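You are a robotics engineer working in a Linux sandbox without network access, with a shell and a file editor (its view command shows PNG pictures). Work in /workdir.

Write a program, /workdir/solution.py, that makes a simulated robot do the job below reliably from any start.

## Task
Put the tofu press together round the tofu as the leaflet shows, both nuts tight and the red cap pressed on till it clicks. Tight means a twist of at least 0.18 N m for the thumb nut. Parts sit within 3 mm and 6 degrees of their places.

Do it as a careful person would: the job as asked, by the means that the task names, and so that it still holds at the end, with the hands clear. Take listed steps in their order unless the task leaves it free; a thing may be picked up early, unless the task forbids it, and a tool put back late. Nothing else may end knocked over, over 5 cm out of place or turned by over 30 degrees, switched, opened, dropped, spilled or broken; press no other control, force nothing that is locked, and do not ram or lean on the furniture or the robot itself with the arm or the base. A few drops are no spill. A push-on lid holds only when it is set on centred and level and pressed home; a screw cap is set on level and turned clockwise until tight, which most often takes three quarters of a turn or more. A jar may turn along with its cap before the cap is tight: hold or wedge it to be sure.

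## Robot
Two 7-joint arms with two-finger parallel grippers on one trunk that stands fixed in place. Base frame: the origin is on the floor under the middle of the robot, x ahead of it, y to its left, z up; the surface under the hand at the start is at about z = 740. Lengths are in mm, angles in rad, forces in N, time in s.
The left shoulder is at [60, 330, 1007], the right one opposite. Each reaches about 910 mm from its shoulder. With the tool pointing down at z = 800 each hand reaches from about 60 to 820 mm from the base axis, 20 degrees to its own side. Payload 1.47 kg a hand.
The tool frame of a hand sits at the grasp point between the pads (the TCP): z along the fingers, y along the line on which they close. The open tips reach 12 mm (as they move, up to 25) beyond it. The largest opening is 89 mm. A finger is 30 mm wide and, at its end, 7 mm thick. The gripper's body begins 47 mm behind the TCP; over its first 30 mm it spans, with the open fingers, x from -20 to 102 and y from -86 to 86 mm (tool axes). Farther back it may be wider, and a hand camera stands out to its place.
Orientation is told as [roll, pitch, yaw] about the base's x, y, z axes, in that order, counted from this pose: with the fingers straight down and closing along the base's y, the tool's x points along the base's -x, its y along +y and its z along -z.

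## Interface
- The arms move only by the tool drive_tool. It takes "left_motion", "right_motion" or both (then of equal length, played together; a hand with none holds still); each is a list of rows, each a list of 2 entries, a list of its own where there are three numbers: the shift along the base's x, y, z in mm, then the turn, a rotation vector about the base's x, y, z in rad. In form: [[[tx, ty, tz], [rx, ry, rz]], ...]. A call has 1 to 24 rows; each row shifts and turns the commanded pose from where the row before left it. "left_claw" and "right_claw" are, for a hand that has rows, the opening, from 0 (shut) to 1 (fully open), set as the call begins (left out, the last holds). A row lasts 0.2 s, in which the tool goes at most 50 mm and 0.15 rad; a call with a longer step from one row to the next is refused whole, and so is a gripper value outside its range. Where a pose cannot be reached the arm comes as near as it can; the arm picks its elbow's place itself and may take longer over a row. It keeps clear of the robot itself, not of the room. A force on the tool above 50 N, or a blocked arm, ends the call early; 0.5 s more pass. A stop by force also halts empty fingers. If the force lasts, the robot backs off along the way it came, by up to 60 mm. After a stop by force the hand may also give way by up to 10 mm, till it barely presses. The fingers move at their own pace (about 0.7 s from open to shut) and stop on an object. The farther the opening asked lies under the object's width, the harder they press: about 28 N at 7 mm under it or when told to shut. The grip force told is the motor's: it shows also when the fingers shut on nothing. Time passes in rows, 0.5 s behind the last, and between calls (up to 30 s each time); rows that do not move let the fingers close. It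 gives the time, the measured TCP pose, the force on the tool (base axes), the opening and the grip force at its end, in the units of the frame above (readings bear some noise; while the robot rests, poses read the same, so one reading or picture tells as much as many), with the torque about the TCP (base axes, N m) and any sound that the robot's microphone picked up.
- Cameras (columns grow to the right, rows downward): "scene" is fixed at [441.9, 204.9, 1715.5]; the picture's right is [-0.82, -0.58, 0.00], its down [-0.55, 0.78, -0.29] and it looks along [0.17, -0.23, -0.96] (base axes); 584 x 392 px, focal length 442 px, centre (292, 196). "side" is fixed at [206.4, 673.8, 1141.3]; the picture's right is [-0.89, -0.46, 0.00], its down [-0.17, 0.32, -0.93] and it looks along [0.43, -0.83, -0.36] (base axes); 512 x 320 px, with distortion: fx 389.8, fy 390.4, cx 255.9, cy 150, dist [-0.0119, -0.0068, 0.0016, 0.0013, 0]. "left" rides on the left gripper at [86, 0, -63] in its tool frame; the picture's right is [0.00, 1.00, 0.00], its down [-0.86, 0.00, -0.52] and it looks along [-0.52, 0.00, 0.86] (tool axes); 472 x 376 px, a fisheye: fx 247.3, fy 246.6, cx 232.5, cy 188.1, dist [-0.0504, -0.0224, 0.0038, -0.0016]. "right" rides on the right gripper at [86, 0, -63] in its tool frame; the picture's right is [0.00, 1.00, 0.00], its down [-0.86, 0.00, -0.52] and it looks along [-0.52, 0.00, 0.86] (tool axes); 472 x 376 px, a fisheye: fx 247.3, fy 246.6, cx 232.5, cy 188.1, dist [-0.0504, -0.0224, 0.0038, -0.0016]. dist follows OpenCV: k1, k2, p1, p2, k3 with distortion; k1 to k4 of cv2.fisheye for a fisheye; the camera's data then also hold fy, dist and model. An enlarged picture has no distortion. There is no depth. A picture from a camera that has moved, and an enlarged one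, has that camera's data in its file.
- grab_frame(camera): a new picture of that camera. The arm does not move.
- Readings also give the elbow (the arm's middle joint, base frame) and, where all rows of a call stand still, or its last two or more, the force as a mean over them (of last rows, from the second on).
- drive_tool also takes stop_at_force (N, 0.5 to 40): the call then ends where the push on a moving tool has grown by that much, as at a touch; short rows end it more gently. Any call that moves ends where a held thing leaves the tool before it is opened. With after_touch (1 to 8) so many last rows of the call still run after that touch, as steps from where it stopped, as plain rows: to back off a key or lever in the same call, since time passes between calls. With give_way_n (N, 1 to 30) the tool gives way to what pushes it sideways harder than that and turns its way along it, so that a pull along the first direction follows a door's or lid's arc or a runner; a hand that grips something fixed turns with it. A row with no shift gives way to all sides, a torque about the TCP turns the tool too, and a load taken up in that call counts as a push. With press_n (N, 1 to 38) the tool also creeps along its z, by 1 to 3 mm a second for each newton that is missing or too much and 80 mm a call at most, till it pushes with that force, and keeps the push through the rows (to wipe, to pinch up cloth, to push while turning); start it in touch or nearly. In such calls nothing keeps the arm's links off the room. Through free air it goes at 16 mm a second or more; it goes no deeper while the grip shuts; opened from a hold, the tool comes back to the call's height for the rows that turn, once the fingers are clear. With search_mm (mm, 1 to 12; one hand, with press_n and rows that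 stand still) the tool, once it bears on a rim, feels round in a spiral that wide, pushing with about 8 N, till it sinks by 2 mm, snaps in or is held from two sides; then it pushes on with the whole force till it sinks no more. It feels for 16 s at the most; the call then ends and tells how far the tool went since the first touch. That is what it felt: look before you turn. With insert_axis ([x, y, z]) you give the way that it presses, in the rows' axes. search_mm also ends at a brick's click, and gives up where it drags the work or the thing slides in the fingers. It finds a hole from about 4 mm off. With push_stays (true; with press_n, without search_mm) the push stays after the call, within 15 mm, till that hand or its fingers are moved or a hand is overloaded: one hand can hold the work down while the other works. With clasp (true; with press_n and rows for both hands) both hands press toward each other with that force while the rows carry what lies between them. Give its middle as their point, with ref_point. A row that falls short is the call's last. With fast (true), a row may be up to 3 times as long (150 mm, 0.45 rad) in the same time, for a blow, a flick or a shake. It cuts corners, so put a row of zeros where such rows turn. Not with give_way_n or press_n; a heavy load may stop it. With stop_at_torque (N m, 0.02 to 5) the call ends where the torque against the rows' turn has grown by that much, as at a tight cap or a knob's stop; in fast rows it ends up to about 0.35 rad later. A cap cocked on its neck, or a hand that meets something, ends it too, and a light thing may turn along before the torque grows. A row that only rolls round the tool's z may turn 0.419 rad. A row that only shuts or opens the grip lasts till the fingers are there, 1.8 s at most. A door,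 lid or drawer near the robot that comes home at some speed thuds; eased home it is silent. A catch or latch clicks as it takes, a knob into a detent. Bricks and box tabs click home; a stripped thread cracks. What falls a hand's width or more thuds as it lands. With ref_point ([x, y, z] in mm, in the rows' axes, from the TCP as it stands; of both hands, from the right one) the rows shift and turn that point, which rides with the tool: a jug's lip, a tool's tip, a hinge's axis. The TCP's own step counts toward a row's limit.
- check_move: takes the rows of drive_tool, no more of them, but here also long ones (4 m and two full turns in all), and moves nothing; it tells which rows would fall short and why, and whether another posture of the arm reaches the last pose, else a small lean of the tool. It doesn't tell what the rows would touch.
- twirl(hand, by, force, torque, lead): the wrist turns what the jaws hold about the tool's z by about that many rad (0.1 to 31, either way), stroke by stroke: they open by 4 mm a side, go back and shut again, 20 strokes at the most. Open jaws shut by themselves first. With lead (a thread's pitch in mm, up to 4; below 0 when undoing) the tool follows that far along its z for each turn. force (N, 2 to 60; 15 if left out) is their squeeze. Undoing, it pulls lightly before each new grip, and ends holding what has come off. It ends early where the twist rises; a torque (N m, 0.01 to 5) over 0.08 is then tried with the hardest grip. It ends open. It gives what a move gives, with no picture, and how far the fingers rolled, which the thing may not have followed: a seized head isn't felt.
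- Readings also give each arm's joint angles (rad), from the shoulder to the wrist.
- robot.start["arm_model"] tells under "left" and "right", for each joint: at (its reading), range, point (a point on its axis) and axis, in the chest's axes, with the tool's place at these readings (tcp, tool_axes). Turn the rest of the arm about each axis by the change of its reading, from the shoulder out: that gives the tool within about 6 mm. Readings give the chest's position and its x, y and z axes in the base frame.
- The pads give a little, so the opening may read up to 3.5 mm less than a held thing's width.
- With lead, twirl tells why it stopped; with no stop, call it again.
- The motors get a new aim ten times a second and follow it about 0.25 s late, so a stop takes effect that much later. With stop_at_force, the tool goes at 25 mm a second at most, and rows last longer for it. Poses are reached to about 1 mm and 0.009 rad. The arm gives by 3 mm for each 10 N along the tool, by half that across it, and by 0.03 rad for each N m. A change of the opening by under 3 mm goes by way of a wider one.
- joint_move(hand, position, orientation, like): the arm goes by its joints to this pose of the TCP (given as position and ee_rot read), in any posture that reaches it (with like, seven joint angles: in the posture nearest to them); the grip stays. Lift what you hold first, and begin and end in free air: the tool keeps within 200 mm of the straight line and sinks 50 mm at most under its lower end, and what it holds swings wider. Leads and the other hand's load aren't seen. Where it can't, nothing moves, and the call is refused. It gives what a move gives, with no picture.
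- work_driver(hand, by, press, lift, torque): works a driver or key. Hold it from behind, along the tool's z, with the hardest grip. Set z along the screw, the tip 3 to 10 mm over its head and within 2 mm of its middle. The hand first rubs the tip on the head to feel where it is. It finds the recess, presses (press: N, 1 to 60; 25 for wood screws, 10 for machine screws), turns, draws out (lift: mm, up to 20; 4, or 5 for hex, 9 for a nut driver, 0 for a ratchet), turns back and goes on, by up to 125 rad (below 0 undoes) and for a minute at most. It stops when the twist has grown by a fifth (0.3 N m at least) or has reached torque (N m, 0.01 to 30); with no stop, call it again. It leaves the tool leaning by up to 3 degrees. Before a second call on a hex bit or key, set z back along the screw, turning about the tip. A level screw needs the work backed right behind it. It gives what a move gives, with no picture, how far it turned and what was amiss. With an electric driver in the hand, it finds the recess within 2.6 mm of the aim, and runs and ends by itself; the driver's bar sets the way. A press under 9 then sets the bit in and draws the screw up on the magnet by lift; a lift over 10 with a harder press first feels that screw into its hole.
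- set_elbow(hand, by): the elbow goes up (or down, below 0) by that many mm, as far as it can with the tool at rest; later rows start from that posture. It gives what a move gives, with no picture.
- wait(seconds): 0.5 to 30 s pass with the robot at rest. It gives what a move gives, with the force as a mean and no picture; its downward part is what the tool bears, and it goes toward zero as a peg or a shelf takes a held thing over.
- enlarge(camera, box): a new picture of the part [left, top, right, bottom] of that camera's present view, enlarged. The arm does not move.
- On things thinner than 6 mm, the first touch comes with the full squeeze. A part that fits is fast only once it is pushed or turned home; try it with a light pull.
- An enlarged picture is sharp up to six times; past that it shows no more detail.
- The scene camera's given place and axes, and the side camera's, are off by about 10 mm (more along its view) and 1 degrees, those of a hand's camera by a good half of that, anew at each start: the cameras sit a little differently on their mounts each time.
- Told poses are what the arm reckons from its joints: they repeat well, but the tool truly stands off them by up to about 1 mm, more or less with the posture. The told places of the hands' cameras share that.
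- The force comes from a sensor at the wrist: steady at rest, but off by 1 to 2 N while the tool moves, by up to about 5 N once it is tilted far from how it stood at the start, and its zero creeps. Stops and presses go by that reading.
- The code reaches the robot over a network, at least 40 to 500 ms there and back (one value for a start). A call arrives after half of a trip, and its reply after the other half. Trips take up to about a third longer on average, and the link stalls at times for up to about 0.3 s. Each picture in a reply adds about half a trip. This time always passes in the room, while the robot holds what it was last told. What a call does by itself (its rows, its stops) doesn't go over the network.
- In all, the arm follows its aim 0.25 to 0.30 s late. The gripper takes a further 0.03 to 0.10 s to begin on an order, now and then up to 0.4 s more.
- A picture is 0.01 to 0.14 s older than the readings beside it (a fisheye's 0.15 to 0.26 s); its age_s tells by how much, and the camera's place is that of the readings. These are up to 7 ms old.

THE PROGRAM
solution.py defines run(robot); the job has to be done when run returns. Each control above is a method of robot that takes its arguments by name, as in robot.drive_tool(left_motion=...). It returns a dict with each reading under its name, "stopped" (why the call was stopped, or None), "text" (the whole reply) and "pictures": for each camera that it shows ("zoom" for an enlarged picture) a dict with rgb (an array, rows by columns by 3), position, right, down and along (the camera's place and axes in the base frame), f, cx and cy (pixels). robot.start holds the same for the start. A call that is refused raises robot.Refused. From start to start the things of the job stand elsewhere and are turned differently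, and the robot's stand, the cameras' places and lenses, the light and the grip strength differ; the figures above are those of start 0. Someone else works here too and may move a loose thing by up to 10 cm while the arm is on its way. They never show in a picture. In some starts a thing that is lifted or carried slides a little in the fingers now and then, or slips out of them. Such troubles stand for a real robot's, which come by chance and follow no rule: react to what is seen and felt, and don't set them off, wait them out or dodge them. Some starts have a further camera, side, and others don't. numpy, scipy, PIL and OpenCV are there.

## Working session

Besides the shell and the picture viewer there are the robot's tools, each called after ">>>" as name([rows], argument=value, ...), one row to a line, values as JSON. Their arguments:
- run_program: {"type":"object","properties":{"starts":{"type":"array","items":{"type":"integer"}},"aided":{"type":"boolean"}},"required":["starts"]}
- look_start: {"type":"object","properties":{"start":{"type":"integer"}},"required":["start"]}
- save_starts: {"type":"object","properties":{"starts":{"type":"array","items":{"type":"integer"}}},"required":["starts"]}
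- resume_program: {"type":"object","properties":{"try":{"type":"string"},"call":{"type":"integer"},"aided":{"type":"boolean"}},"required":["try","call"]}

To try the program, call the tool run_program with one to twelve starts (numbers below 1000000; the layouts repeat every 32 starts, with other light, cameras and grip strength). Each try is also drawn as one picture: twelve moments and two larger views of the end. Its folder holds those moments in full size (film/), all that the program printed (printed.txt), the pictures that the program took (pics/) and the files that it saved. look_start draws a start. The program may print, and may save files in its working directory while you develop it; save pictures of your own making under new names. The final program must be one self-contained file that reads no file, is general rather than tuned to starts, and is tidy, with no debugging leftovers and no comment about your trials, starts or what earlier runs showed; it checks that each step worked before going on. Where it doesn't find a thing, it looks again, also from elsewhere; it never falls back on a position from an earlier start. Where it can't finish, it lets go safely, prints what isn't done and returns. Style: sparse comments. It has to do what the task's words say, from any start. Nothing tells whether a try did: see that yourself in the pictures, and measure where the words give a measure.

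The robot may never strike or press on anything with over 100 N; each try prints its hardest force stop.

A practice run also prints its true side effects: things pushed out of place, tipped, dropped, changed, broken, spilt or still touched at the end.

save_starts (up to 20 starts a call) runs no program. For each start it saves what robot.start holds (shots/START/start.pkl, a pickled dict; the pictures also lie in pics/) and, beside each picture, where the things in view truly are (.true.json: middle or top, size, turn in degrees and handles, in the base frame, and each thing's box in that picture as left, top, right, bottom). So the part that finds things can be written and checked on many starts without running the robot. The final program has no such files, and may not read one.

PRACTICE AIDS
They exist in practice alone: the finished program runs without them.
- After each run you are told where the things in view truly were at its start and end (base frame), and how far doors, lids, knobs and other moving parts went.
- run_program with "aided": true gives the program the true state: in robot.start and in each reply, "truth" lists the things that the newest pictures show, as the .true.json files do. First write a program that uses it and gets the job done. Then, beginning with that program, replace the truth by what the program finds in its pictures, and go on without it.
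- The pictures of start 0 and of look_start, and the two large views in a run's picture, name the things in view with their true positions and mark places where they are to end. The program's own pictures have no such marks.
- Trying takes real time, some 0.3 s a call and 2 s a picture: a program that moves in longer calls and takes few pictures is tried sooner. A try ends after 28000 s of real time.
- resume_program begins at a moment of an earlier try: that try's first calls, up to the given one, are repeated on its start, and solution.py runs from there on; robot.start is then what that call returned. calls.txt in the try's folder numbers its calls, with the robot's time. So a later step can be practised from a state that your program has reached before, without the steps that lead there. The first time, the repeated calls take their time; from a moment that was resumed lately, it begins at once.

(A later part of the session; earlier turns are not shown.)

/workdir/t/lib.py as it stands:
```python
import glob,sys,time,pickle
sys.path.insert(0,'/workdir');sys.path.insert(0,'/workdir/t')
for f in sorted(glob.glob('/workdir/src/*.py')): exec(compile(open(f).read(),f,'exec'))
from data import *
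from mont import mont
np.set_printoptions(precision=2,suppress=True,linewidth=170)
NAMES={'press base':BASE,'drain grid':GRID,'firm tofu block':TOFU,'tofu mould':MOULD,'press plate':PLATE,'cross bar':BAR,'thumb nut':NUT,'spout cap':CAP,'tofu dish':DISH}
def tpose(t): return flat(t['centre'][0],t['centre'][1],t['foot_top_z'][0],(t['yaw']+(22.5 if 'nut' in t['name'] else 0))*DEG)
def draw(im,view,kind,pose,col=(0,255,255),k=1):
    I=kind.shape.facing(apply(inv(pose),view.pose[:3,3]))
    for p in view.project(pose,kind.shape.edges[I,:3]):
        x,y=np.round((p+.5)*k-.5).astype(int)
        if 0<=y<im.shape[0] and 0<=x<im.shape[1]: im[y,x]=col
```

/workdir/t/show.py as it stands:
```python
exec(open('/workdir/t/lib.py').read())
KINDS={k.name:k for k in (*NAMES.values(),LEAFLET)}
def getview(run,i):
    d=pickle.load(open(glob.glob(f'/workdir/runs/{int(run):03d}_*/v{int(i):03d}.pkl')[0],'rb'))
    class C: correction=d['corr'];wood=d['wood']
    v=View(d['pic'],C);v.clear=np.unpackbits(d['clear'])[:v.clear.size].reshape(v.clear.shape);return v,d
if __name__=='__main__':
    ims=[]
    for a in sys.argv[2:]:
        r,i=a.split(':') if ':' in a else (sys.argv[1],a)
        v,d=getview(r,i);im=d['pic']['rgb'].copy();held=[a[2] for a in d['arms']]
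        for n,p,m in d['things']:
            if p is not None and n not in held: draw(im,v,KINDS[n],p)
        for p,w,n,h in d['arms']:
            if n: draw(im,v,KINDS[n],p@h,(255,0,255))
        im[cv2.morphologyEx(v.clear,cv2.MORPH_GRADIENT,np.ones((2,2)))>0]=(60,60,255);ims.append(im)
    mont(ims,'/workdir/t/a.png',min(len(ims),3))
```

>>> run_program(starts=[1,5], aided=true)

```text
start 1: the program ran to its end; ended at 177 s after 89 calls; force stops 0; side effects: none; picture: runs/015_start1/film.png
truly, at the start (base frame, mm): press base middle [639.0, 96.0, 807.0], turned 94.0 degrees; drain grid middle [563.0, 379.0, 748.0], turned 118.0 degrees; firm tofu block middle [498.0, 210.0, 758.0], turned -93.0 degrees; tofu mould middle [659.0, -266.0, 769.0], turned -5.0 degrees; press plate middle [563.0, -132.0, 757.0], turned 23.0 degrees; cross bar middle [799.0, 290.0, 748.0], turned -98.0 degrees; thumb nut middle [516.0, 92.0, 749.0], turned 166.0 degrees; thumb nut middle [425.0, 7.0, 749.0], turned 28.0 degrees; spout cap middle [806.0, -1.0, 750.0], turned 56.0 degrees; tofu dish middle [695.0, 310.0, 745.0], turned -90.0 degrees
truly, at the end (base frame, mm): press base middle [639.0, 96.0, 807.0], turned 94.0 degrees; drain grid middle [563.0, 379.0, 748.0], turned 118.0 degrees; firm tofu block middle [498.0, 210.0, 758.0], turned -93.0 degrees; tofu mould middle [659.0, -266.0, 769.0], turned -5.0 degrees; press plate middle [563.0, -132.0, 757.0], turned 23.0 degrees; cross bar middle [799.0, 290.0, 748.0], turned -98.0 degrees; thumb nut middle [516.0, 92.0, 749.0], turned 166.0 degrees; thumb nut middle [425.0, 7.0, 749.0], turned 28.0 degrees; spout cap middle [684.0, 149.0, 780.0], turned 99.0 degrees
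grid: the grid is no longer where it was
grid: the grid is no longer where it was
Not in place: grid, tofu, mould, plate, bar, nut, nut
calls 89 pictures 33 sim 177 real 259

start 5: the program ran to its end; ended at 590 s after 349 calls; force stops 0; side effects: none; picture: runs/015_start5/film.png
truly, at the start (base frame, mm): press base middle [676.0, -27.0, 807.0], turned -76.0 degrees; drain grid middle [487.0, 212.0, 748.0], turned 161.0 degrees; firm tofu block middle [604.0, 372.0, 758.0], turned 78.0 degrees; tofu mould middle [612.0, -275.0, 769.0], turned 137.0 degrees; press plate middle [678.0, -427.0, 757.0], turned -73.0 degrees; cross bar middle [464.0, -54.0, 748.0], turned 35.0 degrees; thumb nut middle [421.0, 306.0, 749.0], turned -39.0 degrees; thumb nut middle [772.0, -272.0, 749.0], turned -17.0 degrees; spout cap middle [505.0, -239.0, 750.0], turned -131.0 degrees; tofu dish middle [695.0, 210.0, 745.0], turned -90.0 degrees
truly, at the end (base frame, mm): press base middle [676.0, -26.0, 807.0], turned -76.0 degrees; drain grid middle [684.0, -23.0, 772.0], turned 104.0 degrees; firm tofu block middle [684.0, -23.0, 798.0], turned 104.0 degrees; tofu mould middle [684.0, -23.0, 799.0], turned 104.0 degrees; press plate middle [685.0, -22.0, 833.0], turned -76.0 degrees; cross bar middle [684.0, -24.0, 859.0], turned 104.0 degrees; thumb nut middle [705.0, -109.0, 876.0], turned -83.0 degrees; thumb nut middle [662.0, 61.0, 876.0], turned 83.0 degrees; spout cap middle [641.0, -86.0, 780.0], turned -64.0 degrees
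plate: the plate is not in the fingers
The press is put together.
calls 349 pictures 62 sim 590 real 950
```

```bash
cd /workdir; ls runs
```

```text
002_start0
003_start0
004_start0
005_start0
006_start0
007_start0
008_start0
009_start0
010_start0
011_start0
013_start1
014_start1
015_start1
015_start5
```

```bash
cd /workdir; grep -v '   \. ' runs/015_start1/trace.txt | cut -c1-170; python3 t/show.py 15 1 2>&1 | tail -1; sed -i 's#f./workdir/runs/{int(run):03d}_\*/v#f"/workdir/runs/{int(str(run).split(chr(46))[0]):03d}_start{(str(run).split(chr(46))+[chr(42)])[1]}"+f'"'"'/v#' t/show.py; grep -n "runs/" t/show.py
```

```text
[0 0s] -- clear_hands real 0
[2 6s] -- search base real 7
[3 6s] look scene v001
[3 6s]    fit leaflet 0.85 [855.4  77.2 740. ] 1.7 [-50.6  -1.5] d [ 9.6 -1.5  0. ] 
[4 6s] look scene v002
[4 6s]    fit base 0.84 [633.2  97.6 727.5] 93.8 [-0.1 -0.6] d [  5.    4.5 -12.5] err [ -6.    0.9 -12. ] -0.2 tilt 0
[4 6s] -- calibrate left real 12
[6 13s] look left v003
[6 13s]    fit base 0.91 [651.6  92.3 737.2] 92.9 [-0.4 -0.2] d [ 5.9  7.1 -2.8] err [12.2 -3.9 -2.3] -1.1 tilt 0
[8 18s] look left v004
[8 18s]    fit base 0.89 [645.8 105.2 737. ] 92.8 [ 0.1 -0.1] d [-1.8  1.  -3. ] err [ 6.9  9.  -2.5] -1.2 tilt 0
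[10 23s] look left v005
[10 23s]    fit base 0.95 [631.5 105.3 736.9] 92.9 [0.4 0. ] d [-0.7 -2.9 -3.1] err [-7.   9.3 -2.6] -1.1 tilt 0
[12 27s] look left v006
[12 27s]    fit base 0.70 [625.7  92.6 736.3] -87.0 [0.  1.2] d [ 1.8 -4.3 -3.7] err [-13.3  -2.   -3.2] 179.0 tilt 0
[12 27s]    fit base 0.70 [625.9  92.6 737.6] -87.2 [0.4 0.2] d [ -5.6 -12.7  -2.4] err [-12.6  -3.2  -1.9] 178.8 tilt 0
[14 33s] look left v007
[14 33s]    fit base 0.89 [634.9  81.9 737.5] 92.8 [-0.   0.3] d [-1.2 -3.9 -2.5] err [ -4.2 -13.7  -2. ] -1.2 tilt 0
[16 39s] look scene v008
[17 39s] look scene v009
[17 39s]    fit base 0.86 [633.1  97.5 727.6] 93.8 [-0.1 -0.6] d [  3.8   3.  -12.4] err [ -6.    0.8 -11.9] -0.2 tilt 0
[18 39s] look scene v010
[18 39s]    fit leaflet 0.68 [856.7  72.8 740. ] 1.2 [-50.6  -1.1] d [-2.2 -1.6  0. ] 
[18 39s]    fit dish 0.51 [699.5 311.5 740. ] 89.0 [-0.  0.] d [ 0.8  5.9 -0. ] 
[19 39s] look scene v011
[19 39s]    fit cap 0.96 [803.7  -6.4 741.4] 9.7 [-0.   0.3] d [-1.  -0.2  1.4] err [-2.3 -5.4  1.4] -1.3 tilt 0
[20 39s] look scene v012
[20 39s]    fit grid 1.00 [564.9 378.3 741.8] 117.4 [0.2 0.2] d [-0.3 -0.9  1.8] err [ 1.9 -0.7  1.8] -0.6 tilt 0
[21 39s] look scene v013
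[21 39s]    fit tofu 0.99 [496.  209.3 747.6] 86.3 [0.3 0.2] d [-1.8 -5.   7.6] err [-1.9 -0.7  7.6] -0.7 tilt 0
[22 39s] look scene v014
[22 39s]    fit mould 1.00 [ 649.5 -269.9  751.7] 174.1 [0.2 0.8] d [-4.1  2.  11.7] err [-9.4 -3.5 11.6] -0.9 tilt 0
[23 39s] look scene v015
[23 39s]    fit plate 0.97 [ 559.8 -135.4  735.1] 22.6 [0.  0.4] d [ 1.6 -0.7 -4.9] err [-3.2 -3.3 -4.9] -0.4 tilt 0
[24 39s] look scene v016
[24 39s]    fit bar 0.99 [802.1 286.3 737.2] 81.0 [-0.2  0. ] d [ 4.2 -3.2 -2.8] err [ 3.1 -3.7 -2.8] -1.0 tilt 0
[25 39s] look scene v017
[25 39s]    fit nut 0.91 [420.2   7.7 750.3] 5.0 [0.2 0. ] d [-1.6 -0.  10.3] err [-4.8  0.7 10.3] -0.5 tilt 0
[26 39s] look scene v018
[26 39s]    fit nut 0.94 [512.6  91.2 749.6] 8.1 [0.1 0.1] d [-2.7 -1.8  9.6] err [-3.4 -0.8  9.6] -0.4 tilt 0
[26 39s] == mount cap real 79
[26 39s] -- take cap real 79
[26 39s] -- calibrate right real 80
[28 52s] look right v019
[28 52s]    fit base 0.95 [640.4  93.9 743.4] 93.4 [-0.  -0.2] d [-0.6  2.3  3.4] err [ 1.4 -2.4  3.9] -0.6 tilt 0
[30 56s] look right v020
[30 56s]    fit base 0.88 [639.1  93.6 743.9] 93.5 [-0.2 -0.1] d [-1.4 -2.6  3.9] err [-0.2 -2.6  4.4] -0.5 tilt 0
[32 61s] look right v021
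[32 61s]    fit base 0.59 [636.4  89.8 737. ] 93.7 [-0.3 -0.6] d [ 2.2 -0.3 -3. ] err [-3.  -7.  -2.5] -0.3 tilt 0
[32 61s]    fit base 0.93 [639.1  94.6 743.7] 93.4 [-0.   0.2] d [0.1 1.1 3.7] err [ 0.1 -1.2  4.2] -0.6 tilt 0
[34 67s] look right v022
[34 67s]    fit base 0.93 [639.8  95.2 743.5] 93.4 [0.1 0.3] d [ 2.1 -2.2  3.5] err [ 1.  -0.5  4. ] -0.6 tilt 0
[36 71s] look right v023
[36 71s]    fit base 0.91 [640.6  94.9 743.5] 93.5 [ 0.3 -0.1] d [ 0.4 -2.   3.5] err [ 2.  -1.2  4. ] -0.5 tilt 0
[37 71s] chose right tilt 30 cost 0.52 relay
[40 80s] look right v024
[40 80s]    fit cap 0.83 [806.1  -2.1 740. ] 4.0 [0. 0.] d [ 1.7  4.2 -0. ] err [ 0.1 -1.1 -0. ] 4.2 tilt 0
[40 80s]    fit leaflet 1.00 [856.   72.8 740. ] 1.7 [-50.6  -1.5] d [-0.7 -0.  -0. ] 
[41 80s] chose right tilt 30 cost 0.52 relay
[47 91s] -- lay_down right real 138
[52 102s] -- take cap real 155
[54 108s] chose left tilt 0 cost 0.00 
[57 115s] look left v025
[57 115s]    moved spout cap [532. -62. 750.] 85.0 0
[57 115s]    fit cap 0.92 [531.5 -62.9 740. ] 34.3 [-0.  0.] d [-0.6  0.3 -0. ] err [-0.5 -0.9 -0. ] 5.5 tilt 0
[57 115s]    fit base 0.88 [641.2  93.8 740. ] 92.9 [-0. -0.] d [ 1.3 -0.7 -0. ] err [ 2.2 -2.2  0.5] -1.1 tilt 0
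[57 115s]    fit mould 0.91 [ 655.5 -268.7  739.9] 175.2 [-0.  0.] d [ 2.   3.4 -0.1] err [-3.5 -2.7 -0.1] 0.2 tilt 0
[57 115s]    fit plate 0.88 [ 561.4 -134.5  739.9] 22.8 [-0. -0.] d [ 2.8  0.7 -0.1] err [-1.6 -2.5 -0.1] -0.2 tilt 0
[57 115s]    fit nut 0.91 [425.5   8.  740. ] 4.9 [-0. -0.] d [ 4.1 -0.6 -0. ] err [ 0.5  1.  -0. ] -0.6 tilt 0
[58 115s] chose left tilt 0 cost 0.00 
[64 128s] -- insert left real 186
[66 131s] look left v026
[66 131s]    moved spout cap [687. 147. 814.] 99.0 0
[66 131s]    fit cap 1.00 [687.1 146.3 803.1] 48.0 [-0.4 -0. ] d [ 0.   0.  -0.8] err [ 0.1 -0.7 -0.9] 5.3 tilt 0
[66 131s]    fit base 0.90 [638.5  95.5 739.7] 93.0 [-0. -0.] d [-2.7  1.8 -0.2] err [-0.5 -0.5  0.2] -1.0 tilt 0
[72 144s] -- verify left cap real 217
[73 144s] look left v027
[73 144s]    moved spout cap [684. 149. 780.] 99.0 0
[73 144s]    fit base 0.92 [638.3  95.5 739.9] 92.9 [-0.  0.] d [-0.2  0.   0.2] err [-0.7 -0.5  0.4] -1.1 tilt 0
[73 144s]    fit cap 1.00 [683.8 148.4 769.9] 93.0 [-0.  0.] d [-0.   0.3 -0. ] err [-0.2 -0.6 -0.1] 5.3 tilt 0
[74 144s] look scene v028
[75 144s] look scene v029
[75 144s]    fit grid 0.87 [ 560.1 -135.5  733.1] 22.7 [0. 0.] d [ 3.3 -0.6 -6.9] err [  -2.8 -514.5   -6.9] 84.7 tilt 0
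[75 144s] == mount grid real 222
[75 144s] -- take grid real 222
[76 144s] chose left tilt 20 cost 0.50 
[79 154s] look left v030
[79 154s]    fit grid 0.59 [ 564.7 -134.   740. ] 22.9 [ 0. -0.] d [ 6.3  1.1 -0. ] err [   1.7 -513.    -0. ] 84.9 tilt 0
[79 154s]    fit grid 0.59 [ 564.7 -134.1  740. ] 22.8 [-0. -0.] d [-2.9 -1.7  0. ] err [   1.7 -513.1    0. ] 84.8 tilt 0
[79 154s]    fit grid 0.59 [ 564.7 -134.   740. ] 22.9 [ 0. -0.] d [ 6.3  1.1 -0. ] err [   1.7 -513.    -0. ] 84.9 tilt 0
[79 154s] !! SETBACK the grid is no longer where it was
[79 154s] -- clear_hands real 232
[81 162s] -- search grid real 239
[82 162s] look scene v031
[83 162s] look scene v032
[83 162s]    fit plate 0.74 [580.7 395.3 705.7] 117.5 [0. 0.] d [ 13.3  14.  -34.3] err [ 17.7 527.3 -34.3] -85.5 tilt 0
[83 162s] == mount grid real 243
[83 162s] -- take grid real 243
[84 162s] chose right tilt 20 cost 0.50 
[87 170s] look right v033
[87 170s]    fit grid 0.47 [ 566.  -133.5  740. ] 23.4 [-0. -0.] d [7.7 1.6 0. ] err [   3.  -512.5    0. ] 85.4 tilt 0
[87 170s]    fit grid 0.45 [ 576.4 -129.   740. ] 23.5 [-0. -0.] d [8.3 1.2 0. ] err [  13.4 -508.     0. ] 85.5 tilt 0
[87 170s]    fit grid 0.47 [ 566.  -133.5  740. ] 23.4 [-0. -0.] d [7.7 1.6 0. ] err [   3.  -512.5    0. ] 85.4 tilt 0
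[87 170s] !! SETBACK the grid is no longer where it was
[87 170s] -- clear_hands real 253
[89 177s] -- clear_hands real 259
4:    d=pickle.load(open(glob.glob(f"/workdir/runs/{int(str(run).split(chr(46))[0]):03d}_start{(str(run).split(chr(46))+[chr(42)])[1]}"+f'/v{int(i):03d}.pkl')[0],'rb'))
```

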